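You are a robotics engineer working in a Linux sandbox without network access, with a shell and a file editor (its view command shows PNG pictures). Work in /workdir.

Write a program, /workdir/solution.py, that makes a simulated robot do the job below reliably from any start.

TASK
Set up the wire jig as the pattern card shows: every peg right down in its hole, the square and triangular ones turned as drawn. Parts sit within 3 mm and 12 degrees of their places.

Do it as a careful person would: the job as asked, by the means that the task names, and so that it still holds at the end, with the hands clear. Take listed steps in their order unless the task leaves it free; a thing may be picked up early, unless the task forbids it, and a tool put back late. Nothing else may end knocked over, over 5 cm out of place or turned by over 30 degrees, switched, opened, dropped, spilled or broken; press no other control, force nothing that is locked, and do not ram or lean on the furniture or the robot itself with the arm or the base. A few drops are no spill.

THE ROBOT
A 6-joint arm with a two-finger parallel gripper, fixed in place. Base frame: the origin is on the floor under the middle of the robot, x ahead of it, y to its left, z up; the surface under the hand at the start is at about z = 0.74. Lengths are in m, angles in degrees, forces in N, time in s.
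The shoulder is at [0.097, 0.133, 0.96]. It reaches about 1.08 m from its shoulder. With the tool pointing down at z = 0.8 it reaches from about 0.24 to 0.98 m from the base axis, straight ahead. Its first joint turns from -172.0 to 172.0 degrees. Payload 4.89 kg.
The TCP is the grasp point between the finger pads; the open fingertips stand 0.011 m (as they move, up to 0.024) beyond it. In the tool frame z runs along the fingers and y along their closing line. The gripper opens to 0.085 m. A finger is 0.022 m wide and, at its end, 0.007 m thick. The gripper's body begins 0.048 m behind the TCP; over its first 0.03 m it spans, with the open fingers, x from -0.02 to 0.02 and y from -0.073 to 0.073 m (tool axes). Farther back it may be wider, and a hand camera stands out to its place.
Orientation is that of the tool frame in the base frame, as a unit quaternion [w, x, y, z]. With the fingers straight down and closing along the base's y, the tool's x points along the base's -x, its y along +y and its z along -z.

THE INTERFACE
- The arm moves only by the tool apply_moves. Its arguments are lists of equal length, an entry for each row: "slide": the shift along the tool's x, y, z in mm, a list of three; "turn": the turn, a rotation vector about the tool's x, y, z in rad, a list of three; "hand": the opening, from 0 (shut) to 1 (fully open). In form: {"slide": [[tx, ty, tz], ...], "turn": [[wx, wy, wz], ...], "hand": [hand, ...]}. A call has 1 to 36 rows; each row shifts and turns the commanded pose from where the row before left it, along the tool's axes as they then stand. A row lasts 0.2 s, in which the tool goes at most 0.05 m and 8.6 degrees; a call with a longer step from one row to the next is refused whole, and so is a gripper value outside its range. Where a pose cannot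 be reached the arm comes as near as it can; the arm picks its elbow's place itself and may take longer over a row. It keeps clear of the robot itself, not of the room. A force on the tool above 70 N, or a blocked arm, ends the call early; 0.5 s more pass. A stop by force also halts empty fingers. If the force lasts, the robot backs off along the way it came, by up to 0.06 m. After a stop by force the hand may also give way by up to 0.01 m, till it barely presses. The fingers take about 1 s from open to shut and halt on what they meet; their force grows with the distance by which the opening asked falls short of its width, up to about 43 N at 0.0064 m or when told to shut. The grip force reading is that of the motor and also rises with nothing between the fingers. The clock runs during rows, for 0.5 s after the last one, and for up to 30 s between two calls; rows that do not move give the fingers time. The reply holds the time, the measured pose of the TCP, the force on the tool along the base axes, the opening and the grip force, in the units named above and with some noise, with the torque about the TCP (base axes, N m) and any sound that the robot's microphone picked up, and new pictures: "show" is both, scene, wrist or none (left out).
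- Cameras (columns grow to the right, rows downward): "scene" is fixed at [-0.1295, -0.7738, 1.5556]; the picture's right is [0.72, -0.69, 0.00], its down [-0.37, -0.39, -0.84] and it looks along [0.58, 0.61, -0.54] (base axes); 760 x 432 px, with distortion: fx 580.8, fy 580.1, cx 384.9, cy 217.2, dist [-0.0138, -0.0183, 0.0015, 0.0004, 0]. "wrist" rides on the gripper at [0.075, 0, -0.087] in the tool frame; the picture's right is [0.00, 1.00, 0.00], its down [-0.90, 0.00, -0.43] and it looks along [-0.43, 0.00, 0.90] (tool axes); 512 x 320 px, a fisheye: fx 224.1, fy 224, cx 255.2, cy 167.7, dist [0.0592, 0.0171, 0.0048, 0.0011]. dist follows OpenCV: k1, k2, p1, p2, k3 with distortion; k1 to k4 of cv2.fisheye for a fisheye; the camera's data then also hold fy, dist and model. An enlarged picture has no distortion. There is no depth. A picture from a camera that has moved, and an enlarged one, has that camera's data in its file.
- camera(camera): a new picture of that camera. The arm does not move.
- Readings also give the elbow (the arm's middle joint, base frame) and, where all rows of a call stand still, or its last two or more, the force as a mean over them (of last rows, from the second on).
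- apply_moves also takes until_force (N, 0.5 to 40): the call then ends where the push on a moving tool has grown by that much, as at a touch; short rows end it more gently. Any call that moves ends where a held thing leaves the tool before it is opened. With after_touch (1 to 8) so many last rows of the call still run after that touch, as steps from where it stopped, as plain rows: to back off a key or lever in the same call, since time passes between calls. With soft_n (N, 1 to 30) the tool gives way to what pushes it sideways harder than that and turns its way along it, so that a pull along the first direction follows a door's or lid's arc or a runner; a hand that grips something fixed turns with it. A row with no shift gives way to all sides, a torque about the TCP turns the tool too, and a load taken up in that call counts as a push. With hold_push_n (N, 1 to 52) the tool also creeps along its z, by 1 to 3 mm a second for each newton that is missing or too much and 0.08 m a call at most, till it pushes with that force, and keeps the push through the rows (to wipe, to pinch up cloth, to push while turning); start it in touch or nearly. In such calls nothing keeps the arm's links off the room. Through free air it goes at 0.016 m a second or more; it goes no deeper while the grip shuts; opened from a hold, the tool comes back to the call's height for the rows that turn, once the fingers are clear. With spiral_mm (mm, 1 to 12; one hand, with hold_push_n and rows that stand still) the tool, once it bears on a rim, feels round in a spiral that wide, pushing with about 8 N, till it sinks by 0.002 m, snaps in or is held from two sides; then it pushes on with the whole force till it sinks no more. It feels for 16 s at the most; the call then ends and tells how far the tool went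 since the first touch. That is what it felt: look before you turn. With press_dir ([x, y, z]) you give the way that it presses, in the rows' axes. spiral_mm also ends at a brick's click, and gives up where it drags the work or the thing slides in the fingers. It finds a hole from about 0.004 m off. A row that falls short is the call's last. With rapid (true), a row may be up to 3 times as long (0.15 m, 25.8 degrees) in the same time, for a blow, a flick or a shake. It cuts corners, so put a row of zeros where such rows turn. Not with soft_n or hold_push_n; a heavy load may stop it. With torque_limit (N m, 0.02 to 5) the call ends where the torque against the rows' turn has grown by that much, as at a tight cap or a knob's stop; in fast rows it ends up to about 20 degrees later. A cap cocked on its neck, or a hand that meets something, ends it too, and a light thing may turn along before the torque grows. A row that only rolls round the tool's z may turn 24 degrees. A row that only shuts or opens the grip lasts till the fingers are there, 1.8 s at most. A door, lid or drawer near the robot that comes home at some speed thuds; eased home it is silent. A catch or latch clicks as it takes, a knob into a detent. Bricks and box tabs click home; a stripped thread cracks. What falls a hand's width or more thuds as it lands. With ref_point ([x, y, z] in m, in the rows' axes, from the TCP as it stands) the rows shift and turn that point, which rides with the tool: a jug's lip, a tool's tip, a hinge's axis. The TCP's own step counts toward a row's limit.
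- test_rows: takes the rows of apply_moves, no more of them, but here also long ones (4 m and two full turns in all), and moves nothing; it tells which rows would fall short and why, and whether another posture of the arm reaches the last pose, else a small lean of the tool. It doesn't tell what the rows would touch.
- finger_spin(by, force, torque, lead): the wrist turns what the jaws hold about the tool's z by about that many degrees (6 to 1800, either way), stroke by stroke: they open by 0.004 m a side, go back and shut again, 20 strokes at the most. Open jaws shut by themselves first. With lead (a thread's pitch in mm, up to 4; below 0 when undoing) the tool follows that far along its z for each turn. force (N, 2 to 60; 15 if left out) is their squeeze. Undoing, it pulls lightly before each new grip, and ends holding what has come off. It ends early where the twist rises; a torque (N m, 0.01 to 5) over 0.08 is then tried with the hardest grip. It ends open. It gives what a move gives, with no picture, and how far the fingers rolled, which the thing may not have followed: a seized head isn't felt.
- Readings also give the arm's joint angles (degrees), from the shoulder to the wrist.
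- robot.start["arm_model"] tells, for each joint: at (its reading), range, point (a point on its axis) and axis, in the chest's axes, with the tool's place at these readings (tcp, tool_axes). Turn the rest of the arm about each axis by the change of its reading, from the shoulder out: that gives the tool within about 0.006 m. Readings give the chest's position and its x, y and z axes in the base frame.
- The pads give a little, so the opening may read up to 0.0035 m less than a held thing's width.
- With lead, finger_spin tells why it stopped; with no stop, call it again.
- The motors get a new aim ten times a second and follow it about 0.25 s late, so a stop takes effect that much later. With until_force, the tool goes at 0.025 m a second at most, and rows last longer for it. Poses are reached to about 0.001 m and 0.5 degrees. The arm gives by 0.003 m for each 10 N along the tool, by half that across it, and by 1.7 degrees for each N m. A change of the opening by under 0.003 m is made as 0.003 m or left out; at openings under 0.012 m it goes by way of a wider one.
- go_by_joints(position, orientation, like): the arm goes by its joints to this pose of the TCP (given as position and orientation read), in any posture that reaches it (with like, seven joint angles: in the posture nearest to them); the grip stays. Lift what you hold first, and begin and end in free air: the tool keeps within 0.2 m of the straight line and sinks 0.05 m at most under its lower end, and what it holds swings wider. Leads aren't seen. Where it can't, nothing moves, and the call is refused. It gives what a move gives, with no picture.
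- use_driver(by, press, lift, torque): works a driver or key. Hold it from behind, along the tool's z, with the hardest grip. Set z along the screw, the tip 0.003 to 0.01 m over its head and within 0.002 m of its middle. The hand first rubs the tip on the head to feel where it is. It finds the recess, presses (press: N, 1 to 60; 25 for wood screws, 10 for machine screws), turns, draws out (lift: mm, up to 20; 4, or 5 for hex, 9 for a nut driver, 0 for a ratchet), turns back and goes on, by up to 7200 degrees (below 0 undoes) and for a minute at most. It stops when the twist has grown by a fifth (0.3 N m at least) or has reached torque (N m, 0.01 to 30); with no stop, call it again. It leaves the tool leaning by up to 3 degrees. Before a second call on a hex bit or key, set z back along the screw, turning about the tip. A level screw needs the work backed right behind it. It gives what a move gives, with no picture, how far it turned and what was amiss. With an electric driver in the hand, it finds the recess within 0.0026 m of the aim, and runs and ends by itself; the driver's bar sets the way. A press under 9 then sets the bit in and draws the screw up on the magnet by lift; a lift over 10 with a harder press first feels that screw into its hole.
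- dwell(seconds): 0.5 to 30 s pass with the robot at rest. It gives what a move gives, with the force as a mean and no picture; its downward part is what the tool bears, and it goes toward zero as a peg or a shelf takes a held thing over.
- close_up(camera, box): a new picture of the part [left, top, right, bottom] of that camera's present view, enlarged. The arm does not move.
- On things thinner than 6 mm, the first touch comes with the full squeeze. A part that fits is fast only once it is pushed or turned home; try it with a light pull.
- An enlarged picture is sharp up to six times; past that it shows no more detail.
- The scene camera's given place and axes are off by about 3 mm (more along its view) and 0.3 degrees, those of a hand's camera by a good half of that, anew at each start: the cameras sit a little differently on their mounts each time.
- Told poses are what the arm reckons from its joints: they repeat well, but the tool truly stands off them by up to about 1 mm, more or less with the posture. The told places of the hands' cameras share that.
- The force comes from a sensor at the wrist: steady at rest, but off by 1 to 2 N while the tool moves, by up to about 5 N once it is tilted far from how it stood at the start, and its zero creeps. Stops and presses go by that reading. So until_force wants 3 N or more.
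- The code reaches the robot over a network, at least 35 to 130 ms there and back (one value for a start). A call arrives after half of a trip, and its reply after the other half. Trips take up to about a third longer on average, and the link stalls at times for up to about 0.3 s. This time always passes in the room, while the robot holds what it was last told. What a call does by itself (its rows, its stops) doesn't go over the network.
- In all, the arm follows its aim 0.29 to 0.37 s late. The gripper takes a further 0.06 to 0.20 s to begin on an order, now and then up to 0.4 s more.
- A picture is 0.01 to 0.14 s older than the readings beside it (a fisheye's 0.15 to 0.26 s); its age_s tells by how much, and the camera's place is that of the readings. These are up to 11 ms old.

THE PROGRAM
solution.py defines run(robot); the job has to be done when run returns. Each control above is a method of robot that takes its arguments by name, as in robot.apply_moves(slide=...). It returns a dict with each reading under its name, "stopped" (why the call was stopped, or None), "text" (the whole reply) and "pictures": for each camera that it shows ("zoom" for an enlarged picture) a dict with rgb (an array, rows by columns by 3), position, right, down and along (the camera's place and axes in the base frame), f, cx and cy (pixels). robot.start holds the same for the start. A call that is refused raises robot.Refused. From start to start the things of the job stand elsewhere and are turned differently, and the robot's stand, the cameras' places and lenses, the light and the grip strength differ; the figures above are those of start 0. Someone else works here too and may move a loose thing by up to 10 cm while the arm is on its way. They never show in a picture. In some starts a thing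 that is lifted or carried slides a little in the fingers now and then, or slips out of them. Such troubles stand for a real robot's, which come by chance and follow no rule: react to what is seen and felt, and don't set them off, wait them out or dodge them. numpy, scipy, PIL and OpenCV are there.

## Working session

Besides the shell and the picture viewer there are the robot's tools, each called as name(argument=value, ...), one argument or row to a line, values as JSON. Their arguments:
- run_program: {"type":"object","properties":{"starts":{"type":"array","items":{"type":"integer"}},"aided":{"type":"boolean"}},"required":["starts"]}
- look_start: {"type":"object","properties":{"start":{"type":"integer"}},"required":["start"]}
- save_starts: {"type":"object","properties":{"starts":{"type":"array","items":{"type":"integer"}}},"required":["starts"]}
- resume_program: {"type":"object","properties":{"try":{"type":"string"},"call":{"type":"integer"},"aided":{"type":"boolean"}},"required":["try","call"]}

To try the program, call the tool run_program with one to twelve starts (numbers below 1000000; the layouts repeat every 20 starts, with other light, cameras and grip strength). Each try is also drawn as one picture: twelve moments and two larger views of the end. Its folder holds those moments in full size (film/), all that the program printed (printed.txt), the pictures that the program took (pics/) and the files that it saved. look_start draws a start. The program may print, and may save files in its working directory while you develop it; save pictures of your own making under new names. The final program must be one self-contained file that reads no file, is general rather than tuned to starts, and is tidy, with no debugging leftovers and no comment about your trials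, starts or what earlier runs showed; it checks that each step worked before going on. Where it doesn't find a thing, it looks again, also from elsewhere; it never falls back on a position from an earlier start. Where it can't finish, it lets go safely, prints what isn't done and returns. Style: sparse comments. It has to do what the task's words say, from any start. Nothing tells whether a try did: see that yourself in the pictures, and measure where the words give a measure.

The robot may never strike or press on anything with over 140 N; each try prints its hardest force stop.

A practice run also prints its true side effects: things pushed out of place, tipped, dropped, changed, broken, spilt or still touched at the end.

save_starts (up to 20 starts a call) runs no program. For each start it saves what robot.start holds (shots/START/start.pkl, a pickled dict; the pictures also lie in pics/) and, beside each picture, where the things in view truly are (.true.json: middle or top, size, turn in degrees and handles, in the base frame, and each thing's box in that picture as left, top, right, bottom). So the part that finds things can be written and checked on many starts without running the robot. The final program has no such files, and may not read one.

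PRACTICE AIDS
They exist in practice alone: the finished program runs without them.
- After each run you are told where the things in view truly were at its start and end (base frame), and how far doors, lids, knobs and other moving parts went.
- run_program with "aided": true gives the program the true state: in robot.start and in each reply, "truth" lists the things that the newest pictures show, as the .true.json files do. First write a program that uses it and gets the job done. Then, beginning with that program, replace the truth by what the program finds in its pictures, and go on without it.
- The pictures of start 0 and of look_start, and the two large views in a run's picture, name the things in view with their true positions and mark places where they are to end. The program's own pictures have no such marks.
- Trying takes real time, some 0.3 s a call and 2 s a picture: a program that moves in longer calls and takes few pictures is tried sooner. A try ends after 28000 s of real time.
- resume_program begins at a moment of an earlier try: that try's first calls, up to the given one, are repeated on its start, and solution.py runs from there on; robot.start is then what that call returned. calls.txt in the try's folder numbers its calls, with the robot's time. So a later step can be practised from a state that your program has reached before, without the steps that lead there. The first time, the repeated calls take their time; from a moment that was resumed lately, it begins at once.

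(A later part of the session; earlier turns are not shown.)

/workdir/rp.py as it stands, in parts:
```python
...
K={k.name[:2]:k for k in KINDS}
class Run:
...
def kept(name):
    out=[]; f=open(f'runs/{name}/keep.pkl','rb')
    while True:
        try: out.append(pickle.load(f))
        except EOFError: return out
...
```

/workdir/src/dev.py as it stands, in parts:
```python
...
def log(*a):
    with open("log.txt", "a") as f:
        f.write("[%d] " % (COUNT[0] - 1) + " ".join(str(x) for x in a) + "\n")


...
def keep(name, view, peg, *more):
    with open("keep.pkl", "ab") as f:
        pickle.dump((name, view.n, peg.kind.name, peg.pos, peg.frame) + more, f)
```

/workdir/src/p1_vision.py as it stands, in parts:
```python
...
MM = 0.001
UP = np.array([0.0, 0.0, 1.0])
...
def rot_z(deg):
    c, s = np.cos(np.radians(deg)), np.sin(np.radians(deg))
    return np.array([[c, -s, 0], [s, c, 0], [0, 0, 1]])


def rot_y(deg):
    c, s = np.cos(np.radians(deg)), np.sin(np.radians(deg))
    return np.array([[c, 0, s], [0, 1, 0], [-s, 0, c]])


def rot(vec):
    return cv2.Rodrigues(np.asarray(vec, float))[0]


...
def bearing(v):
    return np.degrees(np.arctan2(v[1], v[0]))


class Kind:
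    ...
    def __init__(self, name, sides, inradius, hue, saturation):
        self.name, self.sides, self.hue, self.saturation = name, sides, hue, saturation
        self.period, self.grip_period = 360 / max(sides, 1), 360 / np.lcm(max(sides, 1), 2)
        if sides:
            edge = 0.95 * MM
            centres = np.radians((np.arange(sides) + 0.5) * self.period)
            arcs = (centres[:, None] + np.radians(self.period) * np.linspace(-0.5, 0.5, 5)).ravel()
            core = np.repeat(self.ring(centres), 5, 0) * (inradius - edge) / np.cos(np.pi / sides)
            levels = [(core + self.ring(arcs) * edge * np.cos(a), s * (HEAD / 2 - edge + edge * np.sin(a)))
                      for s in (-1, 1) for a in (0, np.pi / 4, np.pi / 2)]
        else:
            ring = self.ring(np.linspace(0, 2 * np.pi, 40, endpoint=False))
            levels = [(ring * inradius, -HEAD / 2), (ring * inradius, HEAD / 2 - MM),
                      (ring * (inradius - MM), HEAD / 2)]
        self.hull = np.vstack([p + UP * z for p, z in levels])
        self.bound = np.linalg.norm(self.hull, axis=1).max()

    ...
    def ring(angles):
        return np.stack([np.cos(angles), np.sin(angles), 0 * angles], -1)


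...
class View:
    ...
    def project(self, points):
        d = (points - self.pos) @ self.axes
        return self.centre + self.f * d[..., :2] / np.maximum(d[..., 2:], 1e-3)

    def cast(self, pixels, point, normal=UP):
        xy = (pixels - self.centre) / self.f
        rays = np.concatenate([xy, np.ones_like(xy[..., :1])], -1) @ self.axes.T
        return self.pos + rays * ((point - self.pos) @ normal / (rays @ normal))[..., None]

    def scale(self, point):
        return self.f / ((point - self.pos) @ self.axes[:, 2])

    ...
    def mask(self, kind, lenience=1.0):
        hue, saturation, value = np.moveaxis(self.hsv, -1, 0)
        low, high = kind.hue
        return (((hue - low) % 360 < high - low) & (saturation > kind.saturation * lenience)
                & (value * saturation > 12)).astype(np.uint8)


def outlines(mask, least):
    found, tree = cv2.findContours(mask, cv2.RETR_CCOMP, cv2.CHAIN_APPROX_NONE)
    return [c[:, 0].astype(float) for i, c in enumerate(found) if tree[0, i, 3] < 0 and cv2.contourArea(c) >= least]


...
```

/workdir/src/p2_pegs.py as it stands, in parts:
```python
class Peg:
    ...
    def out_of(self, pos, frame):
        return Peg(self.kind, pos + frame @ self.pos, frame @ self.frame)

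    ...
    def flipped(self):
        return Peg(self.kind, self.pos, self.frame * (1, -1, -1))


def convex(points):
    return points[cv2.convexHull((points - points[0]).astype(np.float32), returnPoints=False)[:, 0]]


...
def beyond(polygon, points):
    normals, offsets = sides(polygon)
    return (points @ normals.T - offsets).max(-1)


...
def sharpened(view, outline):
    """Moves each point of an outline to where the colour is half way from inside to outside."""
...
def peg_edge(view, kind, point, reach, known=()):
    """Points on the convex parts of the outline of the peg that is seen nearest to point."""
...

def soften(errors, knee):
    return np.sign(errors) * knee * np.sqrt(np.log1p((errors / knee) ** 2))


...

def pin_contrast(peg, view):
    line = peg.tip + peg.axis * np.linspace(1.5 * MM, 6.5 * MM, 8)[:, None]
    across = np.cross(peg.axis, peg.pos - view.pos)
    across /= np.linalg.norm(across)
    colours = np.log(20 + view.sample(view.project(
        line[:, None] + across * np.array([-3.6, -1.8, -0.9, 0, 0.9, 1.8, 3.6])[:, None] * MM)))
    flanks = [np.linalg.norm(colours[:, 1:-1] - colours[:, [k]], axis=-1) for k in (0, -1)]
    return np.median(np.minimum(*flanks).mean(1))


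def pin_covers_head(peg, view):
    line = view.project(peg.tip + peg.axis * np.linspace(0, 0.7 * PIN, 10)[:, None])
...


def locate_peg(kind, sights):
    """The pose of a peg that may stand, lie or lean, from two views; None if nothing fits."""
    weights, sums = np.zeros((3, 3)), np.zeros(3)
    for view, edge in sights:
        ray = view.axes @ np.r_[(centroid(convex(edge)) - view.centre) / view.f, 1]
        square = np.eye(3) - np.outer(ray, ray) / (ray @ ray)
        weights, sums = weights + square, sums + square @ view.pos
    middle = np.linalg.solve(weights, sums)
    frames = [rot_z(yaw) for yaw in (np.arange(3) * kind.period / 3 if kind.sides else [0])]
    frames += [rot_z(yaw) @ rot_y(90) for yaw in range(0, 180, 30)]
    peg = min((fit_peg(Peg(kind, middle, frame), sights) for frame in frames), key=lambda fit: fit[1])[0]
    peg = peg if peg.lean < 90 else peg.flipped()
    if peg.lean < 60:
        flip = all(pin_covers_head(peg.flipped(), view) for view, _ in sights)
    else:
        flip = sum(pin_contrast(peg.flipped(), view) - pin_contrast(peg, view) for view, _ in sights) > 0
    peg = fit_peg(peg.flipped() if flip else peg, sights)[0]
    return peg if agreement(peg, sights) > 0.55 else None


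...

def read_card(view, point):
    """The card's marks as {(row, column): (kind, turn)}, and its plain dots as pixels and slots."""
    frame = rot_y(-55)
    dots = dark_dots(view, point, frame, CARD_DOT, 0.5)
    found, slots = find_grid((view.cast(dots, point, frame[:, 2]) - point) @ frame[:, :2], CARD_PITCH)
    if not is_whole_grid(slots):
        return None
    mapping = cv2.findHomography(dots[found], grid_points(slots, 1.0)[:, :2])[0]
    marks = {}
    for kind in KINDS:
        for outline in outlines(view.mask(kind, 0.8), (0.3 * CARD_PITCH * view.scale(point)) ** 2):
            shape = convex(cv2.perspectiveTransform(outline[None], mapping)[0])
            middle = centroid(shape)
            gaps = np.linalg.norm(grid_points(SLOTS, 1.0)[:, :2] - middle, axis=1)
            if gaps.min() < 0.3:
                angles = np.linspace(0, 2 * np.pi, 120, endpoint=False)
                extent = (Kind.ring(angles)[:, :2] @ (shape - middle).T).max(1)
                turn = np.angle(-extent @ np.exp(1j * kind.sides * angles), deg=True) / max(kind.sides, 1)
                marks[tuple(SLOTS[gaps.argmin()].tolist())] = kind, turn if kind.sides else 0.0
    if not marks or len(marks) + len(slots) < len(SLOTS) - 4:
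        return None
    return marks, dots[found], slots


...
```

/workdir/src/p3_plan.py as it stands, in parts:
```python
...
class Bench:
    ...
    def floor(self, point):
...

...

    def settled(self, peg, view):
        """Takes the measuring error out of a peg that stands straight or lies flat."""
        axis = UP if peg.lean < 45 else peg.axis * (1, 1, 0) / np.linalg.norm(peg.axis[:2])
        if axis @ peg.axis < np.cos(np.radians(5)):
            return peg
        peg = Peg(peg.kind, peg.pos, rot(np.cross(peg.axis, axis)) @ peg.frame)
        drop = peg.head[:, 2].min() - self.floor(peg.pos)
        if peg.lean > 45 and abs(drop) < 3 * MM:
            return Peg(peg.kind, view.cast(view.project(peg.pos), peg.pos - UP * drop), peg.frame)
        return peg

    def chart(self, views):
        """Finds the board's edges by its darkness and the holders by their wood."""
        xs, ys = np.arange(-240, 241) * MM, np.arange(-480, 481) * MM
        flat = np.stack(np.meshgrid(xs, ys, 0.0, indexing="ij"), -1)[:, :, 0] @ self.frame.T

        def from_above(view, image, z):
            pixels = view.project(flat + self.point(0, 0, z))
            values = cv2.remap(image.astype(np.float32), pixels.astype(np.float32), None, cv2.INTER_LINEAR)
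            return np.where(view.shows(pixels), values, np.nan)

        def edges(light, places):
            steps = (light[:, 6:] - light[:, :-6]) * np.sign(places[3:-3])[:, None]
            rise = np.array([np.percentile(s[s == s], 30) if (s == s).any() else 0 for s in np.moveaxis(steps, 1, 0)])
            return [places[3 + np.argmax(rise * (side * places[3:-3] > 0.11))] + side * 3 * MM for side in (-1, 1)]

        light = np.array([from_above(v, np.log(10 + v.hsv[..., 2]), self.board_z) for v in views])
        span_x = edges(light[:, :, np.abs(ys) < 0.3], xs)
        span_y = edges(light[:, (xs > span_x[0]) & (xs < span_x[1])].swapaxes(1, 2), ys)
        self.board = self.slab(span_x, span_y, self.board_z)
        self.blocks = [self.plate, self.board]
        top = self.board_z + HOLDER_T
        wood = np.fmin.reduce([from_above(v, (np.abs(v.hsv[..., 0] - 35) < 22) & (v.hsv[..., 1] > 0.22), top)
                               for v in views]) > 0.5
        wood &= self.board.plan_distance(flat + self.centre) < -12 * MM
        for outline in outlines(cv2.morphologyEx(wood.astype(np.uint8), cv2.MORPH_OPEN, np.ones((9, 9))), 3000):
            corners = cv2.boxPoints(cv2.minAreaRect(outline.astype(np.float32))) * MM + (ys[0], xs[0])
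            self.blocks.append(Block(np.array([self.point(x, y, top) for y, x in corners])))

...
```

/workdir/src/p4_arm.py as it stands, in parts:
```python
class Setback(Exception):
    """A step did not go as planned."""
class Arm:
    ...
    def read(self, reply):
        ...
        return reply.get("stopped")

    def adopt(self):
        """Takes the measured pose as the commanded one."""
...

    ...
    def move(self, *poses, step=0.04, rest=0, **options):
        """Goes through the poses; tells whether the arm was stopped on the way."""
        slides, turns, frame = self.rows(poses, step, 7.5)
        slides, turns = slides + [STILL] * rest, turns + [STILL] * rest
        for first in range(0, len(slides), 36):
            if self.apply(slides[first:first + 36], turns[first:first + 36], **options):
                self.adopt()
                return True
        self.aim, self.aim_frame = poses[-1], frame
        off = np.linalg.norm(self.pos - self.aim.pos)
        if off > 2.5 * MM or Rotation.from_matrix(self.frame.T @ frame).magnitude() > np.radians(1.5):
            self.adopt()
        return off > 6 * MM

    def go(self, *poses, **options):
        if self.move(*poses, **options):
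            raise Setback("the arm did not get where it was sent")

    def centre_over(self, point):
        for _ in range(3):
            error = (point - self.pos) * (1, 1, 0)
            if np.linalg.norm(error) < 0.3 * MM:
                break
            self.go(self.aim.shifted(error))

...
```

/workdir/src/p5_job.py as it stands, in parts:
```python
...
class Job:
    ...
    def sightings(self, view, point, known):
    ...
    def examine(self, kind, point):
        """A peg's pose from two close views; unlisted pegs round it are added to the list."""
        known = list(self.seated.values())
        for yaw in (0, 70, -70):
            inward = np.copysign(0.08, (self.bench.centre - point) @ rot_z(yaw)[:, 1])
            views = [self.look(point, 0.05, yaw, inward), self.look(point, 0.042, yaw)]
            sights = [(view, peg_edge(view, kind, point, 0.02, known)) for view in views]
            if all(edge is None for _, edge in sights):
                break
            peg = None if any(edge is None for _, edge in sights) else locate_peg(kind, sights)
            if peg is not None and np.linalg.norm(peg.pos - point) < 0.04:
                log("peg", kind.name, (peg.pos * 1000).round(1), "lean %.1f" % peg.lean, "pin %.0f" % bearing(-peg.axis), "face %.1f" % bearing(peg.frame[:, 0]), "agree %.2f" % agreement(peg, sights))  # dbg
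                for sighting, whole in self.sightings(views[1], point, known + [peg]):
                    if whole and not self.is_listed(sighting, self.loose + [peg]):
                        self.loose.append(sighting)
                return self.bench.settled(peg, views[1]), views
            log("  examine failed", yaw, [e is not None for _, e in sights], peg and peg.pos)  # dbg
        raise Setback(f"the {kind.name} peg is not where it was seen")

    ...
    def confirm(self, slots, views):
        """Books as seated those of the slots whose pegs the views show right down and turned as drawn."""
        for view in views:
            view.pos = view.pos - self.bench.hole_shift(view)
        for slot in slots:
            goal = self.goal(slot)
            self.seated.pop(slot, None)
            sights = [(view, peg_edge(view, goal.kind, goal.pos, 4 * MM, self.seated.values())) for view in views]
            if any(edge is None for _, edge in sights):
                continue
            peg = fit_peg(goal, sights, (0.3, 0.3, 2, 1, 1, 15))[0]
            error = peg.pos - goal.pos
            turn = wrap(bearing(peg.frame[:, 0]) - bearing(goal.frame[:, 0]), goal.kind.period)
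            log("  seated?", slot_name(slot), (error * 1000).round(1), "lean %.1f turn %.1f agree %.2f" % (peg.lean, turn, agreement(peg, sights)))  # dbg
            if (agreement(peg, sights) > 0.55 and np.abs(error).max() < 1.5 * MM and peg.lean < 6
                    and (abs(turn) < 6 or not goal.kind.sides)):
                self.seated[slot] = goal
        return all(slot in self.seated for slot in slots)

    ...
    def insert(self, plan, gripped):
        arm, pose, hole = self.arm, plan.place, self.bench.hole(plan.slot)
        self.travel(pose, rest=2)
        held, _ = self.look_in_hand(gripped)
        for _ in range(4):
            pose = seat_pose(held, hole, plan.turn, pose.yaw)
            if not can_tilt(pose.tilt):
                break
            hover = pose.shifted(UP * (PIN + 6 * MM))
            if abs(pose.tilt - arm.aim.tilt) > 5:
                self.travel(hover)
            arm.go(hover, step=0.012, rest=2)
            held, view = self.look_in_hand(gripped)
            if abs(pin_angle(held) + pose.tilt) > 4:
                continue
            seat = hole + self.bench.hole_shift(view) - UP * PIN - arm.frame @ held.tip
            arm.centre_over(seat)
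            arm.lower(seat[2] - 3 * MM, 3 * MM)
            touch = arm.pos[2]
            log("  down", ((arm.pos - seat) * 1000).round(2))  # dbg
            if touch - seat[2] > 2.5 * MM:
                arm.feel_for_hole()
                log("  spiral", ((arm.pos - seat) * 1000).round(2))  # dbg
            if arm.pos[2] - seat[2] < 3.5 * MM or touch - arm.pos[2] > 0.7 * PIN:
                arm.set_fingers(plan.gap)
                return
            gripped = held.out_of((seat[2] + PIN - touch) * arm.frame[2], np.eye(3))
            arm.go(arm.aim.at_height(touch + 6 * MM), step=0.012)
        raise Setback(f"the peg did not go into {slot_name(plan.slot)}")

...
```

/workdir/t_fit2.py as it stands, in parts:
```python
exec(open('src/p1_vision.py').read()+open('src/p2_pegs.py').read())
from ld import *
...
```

View /workdir/v/a.png

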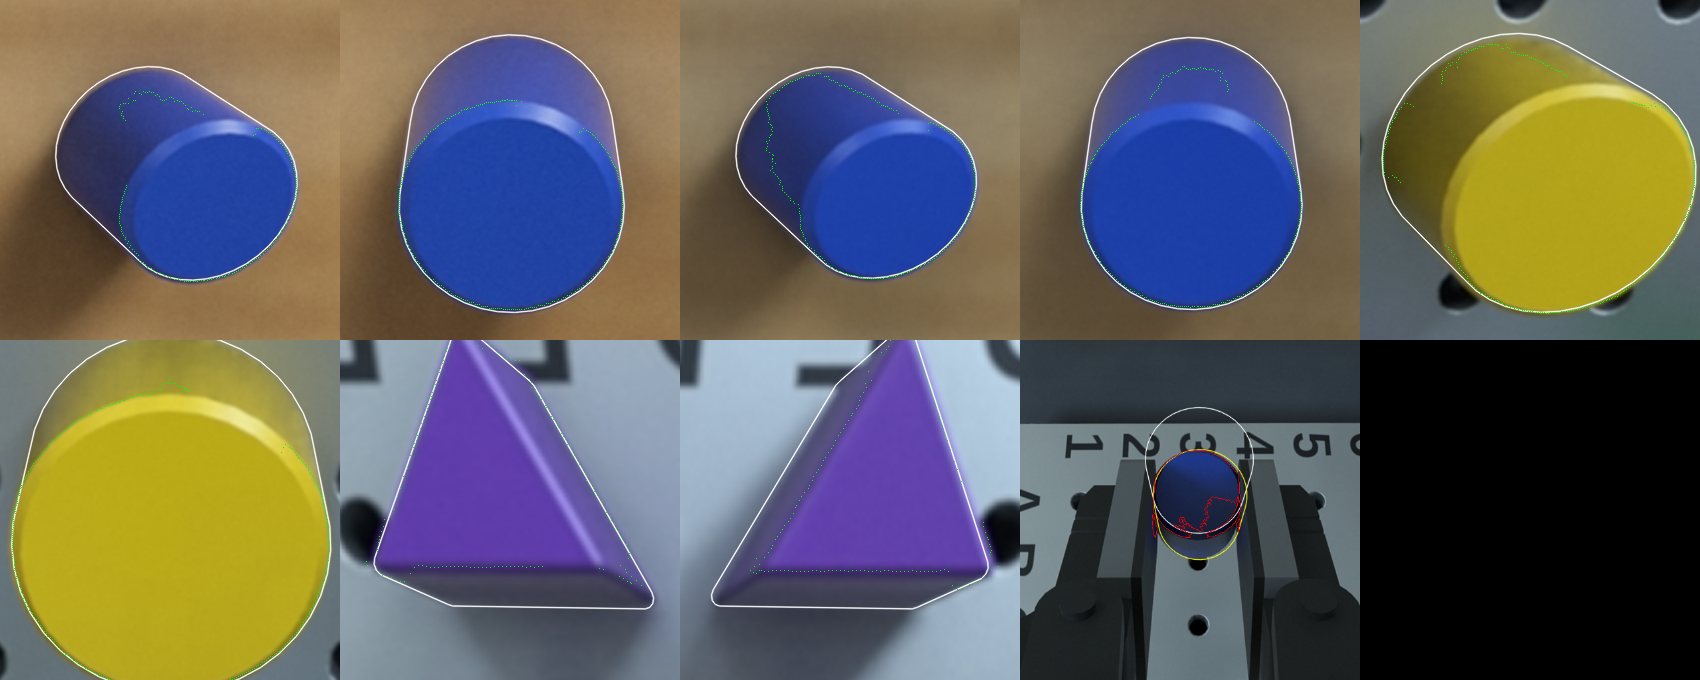

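```bash
cd /workdir && python3 - <<'EOF'
s=open('src/p1_vision.py').read()
s=s.replace('''        self.bound = np''','''        normals = np.vstack([UP, -UP, self.ring(np.radians(np.arange(sides) * self.period))])
        self.faces = [(n, self.hull @ n > (self.hull @ n).max() - 1.05 * MM) for n in normals]
        self.bound = np''')
open('src/p1_vision.py','w').write(s)

s=open('src/p2_pegs.py').read()
old=s[s.index("def soften("):s.index("def pin_contrast(")]
new='''def edge_errors(peg, view, edge):
    """Distances in mm to the peg's outline or that of a face: walls seen aslant mirror the ground and drop out."""
    pixels, eye = view.project(peg.head), (view.pos - peg.pos) @ peg.frame
    shapes = [pixels] + [pixels[corners] for normal, corners in peg.kind.faces if normal @ eye > 0.02]
    errors = np.array([beyond(convex(shape), edge) for shape in shapes])
    return errors[np.abs(errors).argmin(0), np.arange(len(edge))] / view.scale(peg.pos) / MM


def soften(errors, knee):
    return np.sign(errors) * knee * np.sqrt(np.log1p((errors / knee) ** 2))


def fit_peg(guess, sights, slack, axes=np.eye(3), sigma=0.04, start=np.zeros(6)):
    """Fits a peg to (view, edge) pairs; slack is how far it may shift and turn along the axes, in mm and degrees."""
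    sparse = [(view, edge[::max(1, len(edge) // 70)]) for view, edge in sights]

    def pose(x):
        return Peg(guess.kind, guess.pos + axes @ x[:3] * MM, rot(axes @ np.radians(x[3:])) @ guess.frame)

    def misfit(x, knee):
        peg = pose(x)
        return np.concatenate([soften(edge_errors(peg, view, edge), knee) / sigma / np.sqrt(len(edge))
                               for view, edge in sparse] + [x / slack])

    x = start
    for knee in (1.0, 0.25):
        result = least_squares(misfit, x, args=(knee,), x_scale=[1, 1, 1, 4, 4, 4], ftol=1e-3, max_nfev=20)
        x = result.x
    return pose(x), result.cost


def agreement(peg, sights):
    """The length of edge that fits the peg, less that outside it, as a share of its outline."""
    shares = []
    for view, edge in sights:
        shape = convex(view.project(peg.head))
        tolerance = 0.35 + 1 / (MM * view.scale(peg.pos))
        fitting = np.sum(np.abs(edge_errors(peg, view, edge)) < tolerance)
        outside = np.sum(beyond(shape, edge) / (MM * view.scale(peg.pos)) > 2 * tolerance)
        shares.append((fitting - outside) / np.abs(shape - np.roll(shape, 1, 0)).max(1).sum())
    return np.mean(shares)


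'''
s=s.replace(old,new)
old=s[s.index("    frames = [rot_z(yaw) for yaw in (np.arange(3)"):s.index("def read_card(")]
new='''    resting, free = (30, 30, 30, 0.2, 0.2, 90), (30, 30, 30, 60, 60, 90)
    frames = [rot_z(yaw) for yaw in np.arange(3 if kind.sides else 1) * kind.period / 3]
    frames += [rot_z(yaw) @ rot_y(90) for yaw in range(0, 180, 30)]
    fits = [fit_peg(Peg(kind, middle, frame), sights, resting) for frame in frames]
    (peg, cost), slack = min(fits, key=lambda fit: fit[1]), resting
    if agreement(peg, sights) < 0.8:
        frames += [rot_z(yaw) @ rot_y(40) for yaw in range(0, 360, 60)]
        leaning = min((fit_peg(Peg(kind, middle, frame), sights, free) for frame in frames), key=lambda fit: fit[1])
        log("  leaning", "%.0f against %.0f" % (leaning[1], cost), "lean %.0f" % leaning[0].lean)  # dbg
        if leaning[1] < 0.6 * cost - 3:
            peg, slack = leaning[0], free
    peg = peg if peg.lean < 90 else peg.flipped()
    if peg.lean < 60:
        flip = all(pin_covers_head(peg.flipped(), view) for view, _ in sights)
    else:
        flip = sum(pin_contrast(peg.flipped(), view) - pin_contrast(peg, view) for view, _ in sights) > 0
    peg = fit_peg(peg.flipped() if flip else peg, sights, slack)[0]
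    return peg if agreement(peg, sights) > 0.45 else None


def fit_held_peg(view, guess, across):
    """Corrects a held peg's pose from its outline, leaving out the dark parts beside the pads."""
    extent, axes = guess.head @ across, rot_z(bearing(across) - 90)
    edge = np.vstack([np.zeros((0, 2))] + [sharpened(view, o) for o in outlines(view.mask(guess.kind), 100)])
    sideways = view.cast(edge, guess.pos, view.axes[:, 2]) @ across - (extent.max() + extent.min()) / 2
    edge = edge[np.abs(sideways) < (0.6 if guess.kind.sides else 0.38) * np.ptp(extent)]
    if len(edge) < 30:
        return guess
    slides = np.array(list(product(np.arange(-1, 1.1, 0.5), [0], np.arange(-14, 3, 0.5))))
    errors = np.abs([edge_errors(guess.out_of(axes @ slide * MM, np.eye(3)), view, edge) for slide in slides])
    slid = np.abs(slides[:, 2]) > 1
    best = np.argmax(np.clip(0.8 - errors, 0, 1).sum(1) * (1 - 0.2 * slid - 0.01 * np.linalg.norm(slides, axis=1)))
    edge = edge[errors[best] < 1.5]
    if len(edge) < 0.5 * np.ptp(extent) * view.scale(guess.pos):
        return guess
    fits = [fit_peg(guess, [(view, edge)], (0.4, 0.6, 8 if slid[best] else 0.4, 0.1, tilt, 0.1), axes, 0.15,
                    np.r_[slides[best], 0, 0, 0]) for tilt in (0.2, 15)]
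    return fits[1][0] if fits[1][1] < fits[0][1] - 1.5 else fits[0][0]


'''
s=s.replace(old,new)
open('src/p2_pegs.py','w').write(s)

s=open('src/p3_plan.py').read()
old=s[s.index("    def settled("):s.index("    def chart(")]
new='''    def settled(self, peg, view):
        """Puts a peg that lies flat at the height of what it lies on."""
        drop = peg.head[:, 2].min() - self.floor(peg.pos)
        if abs(peg.lean - 90) < 3 and abs(drop) < 3 * MM:
            return Peg(peg.kind, view.cast(view.project(peg.pos), peg.pos - UP * drop), peg.frame)
        return peg

'''
s=s.replace(old,new)
open('src/p3_plan.py','w').write(s)

s=open('src/p4_arm.py').read()
old=s[s.index("        self.aim, self.aim_frame = poses[-1], frame"):s.index("    def centre_over(")]
new='''        self.aim, self.aim_frame = poses[-1], frame
        if (np.linalg.norm(self.pos - self.aim.pos) > 3 * MM
                or Rotation.from_matrix(self.frame.T @ frame).magnitude() > np.radians(1.5)):
            self.adopt()
        return False

    def go(self, *poses, **options):
        for path in (poses, poses[-1:]):
            if self.move(*path, **options):
                raise Setback("the hand met something on its way")
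            if np.linalg.norm(self.pos - poses[-1].pos) < 4 * MM:
                return
        raise Setback("the arm did not get where it was sent")

'''
s=s.replace(old,new)
open('src/p4_arm.py','w').write(s)

s=open('src/p5_job.py').read()
s=s.replace("arm.go(hover, step=0.012, rest=2)","arm.move(hover, step=5 * MM, rest=2, until_force=6)")
s=s.replace("(agreement(peg, sights) > 0.55 and","(agreement(peg, sights) > 0.45 and")
s=s.replace("(0.3, 0.3, 2, 1, 1, 15))[0]","(0.3, 0.3, 2, 0.3, 0.3, 15))[0]").replace(" and peg.lean < 6\n","\n")
s=s.replace('''                for sighting, whole in self.sightings(views[1]''','''                keep("peg", views[1], peg)  # dbg
                for sighting, whole in self.sightings(views[1]''')
open('src/p5_job.py','w').write(s)
EOF
python3 build.py && cat > t1.py <<'EOF'
from rp import *
import time
solution.log=lambda *a: print('     ',*a) if 'lean' in a[0] else None
for run in ('007_start0','007_start13'):
    r=Run(run)
    for m in re.finditer(r'\[(\d+)\] peg (\w\w)[a-z ]*\[(.*?)\] lean (\S+)',r.log):
        a=int(m[1]); k=K[m[2]]; p=np.array(m[3].split(),float)*MM
        if a>96 or (k.name[:2]=='sm' and 55<a<78): continue
        S=[(v,peg_edge(v,k,p,0.02)) for v in (r.view(a-1),r.view(a))]
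        t=time.time(); g=locate_peg(k,S)
        print(a,m[2],g and ((g.pos*1000).round(1).tolist(),'L%.1f (%s) a%.2f'%(g.lean,m[4],agreement(g,S))),'%.1fs'%(time.time()-t))
for run in ('007_start0','007_start13','007_start17'):
    r=Run(run); out=[]
    for name,n,kn,pos,fr,R in kept(run)[1::2]+kept(run)[-1:]:
        v=r.view(n); g=Peg(K[kn[:2]],pos,fr); f=fit_held_peg(v,g,R[:,1])
        out.append('%d %s %s %.0f'%(n,kn[:2],((f.pos-g.pos)@R*1000).round(1).tolist(),np.degrees(np.arccos(min(1,f.axis@g.axis)))))
    print(run,'; '.join(out))
EOF
python3 t1.py
```

```text
1179 lines
13 sq ([669.7, -368.7, 770.9], 'L0.1 (0.4) a1.00') 1.4s
18 me ([741.8, -179.3, 770.6], 'L0.3 (1.1) a0.90') 0.8s
23 sm ([625.8, -174.4, 771.1], 'L0.3 (0.8) a0.99') 0.8s
28 la ([676.7, -260.8, 773.2], 'L0.5 (2.9) a0.93') 0.6s
33 tr ([677.0, 180.2, 773.5], 'L0.3 (2.0) a0.98') 1.2s
38 sq ([622.1, 130.2, 773.6], 'L0.0 (0.2) a0.98') 1.2s
        leaning 27 against 41 lean 4
43 me ([621.8, 230.2, 774.1], 'L0.4 (4.2) a0.67') 1.9s
        leaning 35 against 50 lean 12
48 me ([677.0, 130.0, 773.7], 'L0.2 (10.7) a0.60') 1.8s
53 sm ([677.0, 230.4, 773.6], 'L0.3 (1.0) a0.98') 0.9s
        leaning 26 against 33 lean 5
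75 la ([676.6, -39.9, 777.1], 'L0.2 (10.1) a0.66') 2.0s
77 tr ([622.9, -40.1, 777.4], 'L0.4 (2.4) a0.87') 1.2s
79 sm ([689.4, -151.8, 756.4], 'L90.1 (94.7) a0.80') 0.7s
81 sm ([557.8, -30.4, 757.5], 'L90.0 (87.1) a0.91') 0.5s
86 sm ([732.1, 130.0, 773.3], 'L0.2 (1.3) a0.98') 0.9s
96 tr ([622.5, -40.1, 778.2], 'L0.2 (2.1) a0.88') 1.2s
13 sq ([629.4, -344.0, 771.1], 'L0.1 (0.5) a0.97') 1.4s
18 sq ([571.3, 70.4, 759.5], 'L90.0 (90.2) a0.87') 1.4s
20 sq ([500.3, -48.3, 760.1], 'L89.9 (88.7) a0.95') 1.2s
25 me ([724.0, -175.8, 771.2], 'L0.5 (2.0) a0.88') 0.8s
30 la ([623.2, -258.8, 773.8], 'L0.3 (2.0) a0.92') 0.6s
35 tr ([623.1, 181.0, 773.8], 'L0.4 (2.6) a0.91') 1.4s
        leaning 31 against 42 lean 9
40 me ([567.5, 231.0, 774.4], 'L0.1 (11.3) a0.61') 2.0s
        leaning 27 against 31 lean 12
45 me ([623.1, 131.1, 773.1], 'L0.1 (14.6) a0.64') 2.0s
50 sm ([623.0, 231.1, 773.8], 'L0.3 (1.1) a0.94') 0.9s
55 sm ([568.4, -258.9, 774.0], 'L0.3 (1.1) a0.92') 0.7s
85 tr ([568.8, -38.9, 777.6], 'L0.3 (1.9) a0.87') 1.1s
95 tr ([569.0, -38.8, 777.1], 'L0.3 (1.1) a0.88') 1.2s
007_start0 15 sq [-0.3, 0.4, -0.2] 0; 20 me [-0.3, 0.1, -0.2] 0; 25 sm [-0.1, -0.0, -0.1] 8; 30 la [-0.3, -0.0, -0.1] 0; 35 tr [-0.2, 0.1, -0.1] 0; 40 sq [0.2, -0.2, 0.1] 0; 45 me [0.0, 0.0, 0.1] 0; 50 me [0.4, -0.1, 0.3] 0; 55 sm [-0.2, 0.1, -0.1] 0; 60 sm [-0.1, -0.1, -0.1] 0; 65 sm [-0.0, -0.2, 0.0] 0; 83 sm [0.3, -0.0, 0.2] 0; 88 sm [0.2, 0.1, 0.1] 0; 88 sm [0.2, 0.1, 0.1] 0
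007_start13 15 sq [-0.1, -0.6, -0.1] 0; 22 sq [0.2, -0.4, 0.1] 0; 27 me [-0.2, 0.1, -0.1] 0; 32 la [0.0, 0.2, 0.1] 0; 37 tr [0.1, -0.2, 0.1] 0; 42 me [-0.6, 0.2, 5.5] 0; 47 me [-1.7, 0.2, 8.8] 0; 52 sm [-0.0, 0.3, 0.1] 0; 57 sm [-0.0, 0.4, 0.0] 0; 62 sm [0.0, 0.3, 0.1] 0; 67 sm [-0.2, 0.2, -0.1] 0; 72 sm [-0.0, 0.3, 0.0] 0; 77 sm [0.3, -0.3, 0.2] 0; 77 sm [0.3, -0.3, 0.2] 0
007_start17 15 sq [-0.2, 0.4, -0.1] 0; 21 me [0.0, -0.3, 0.1] 0
```

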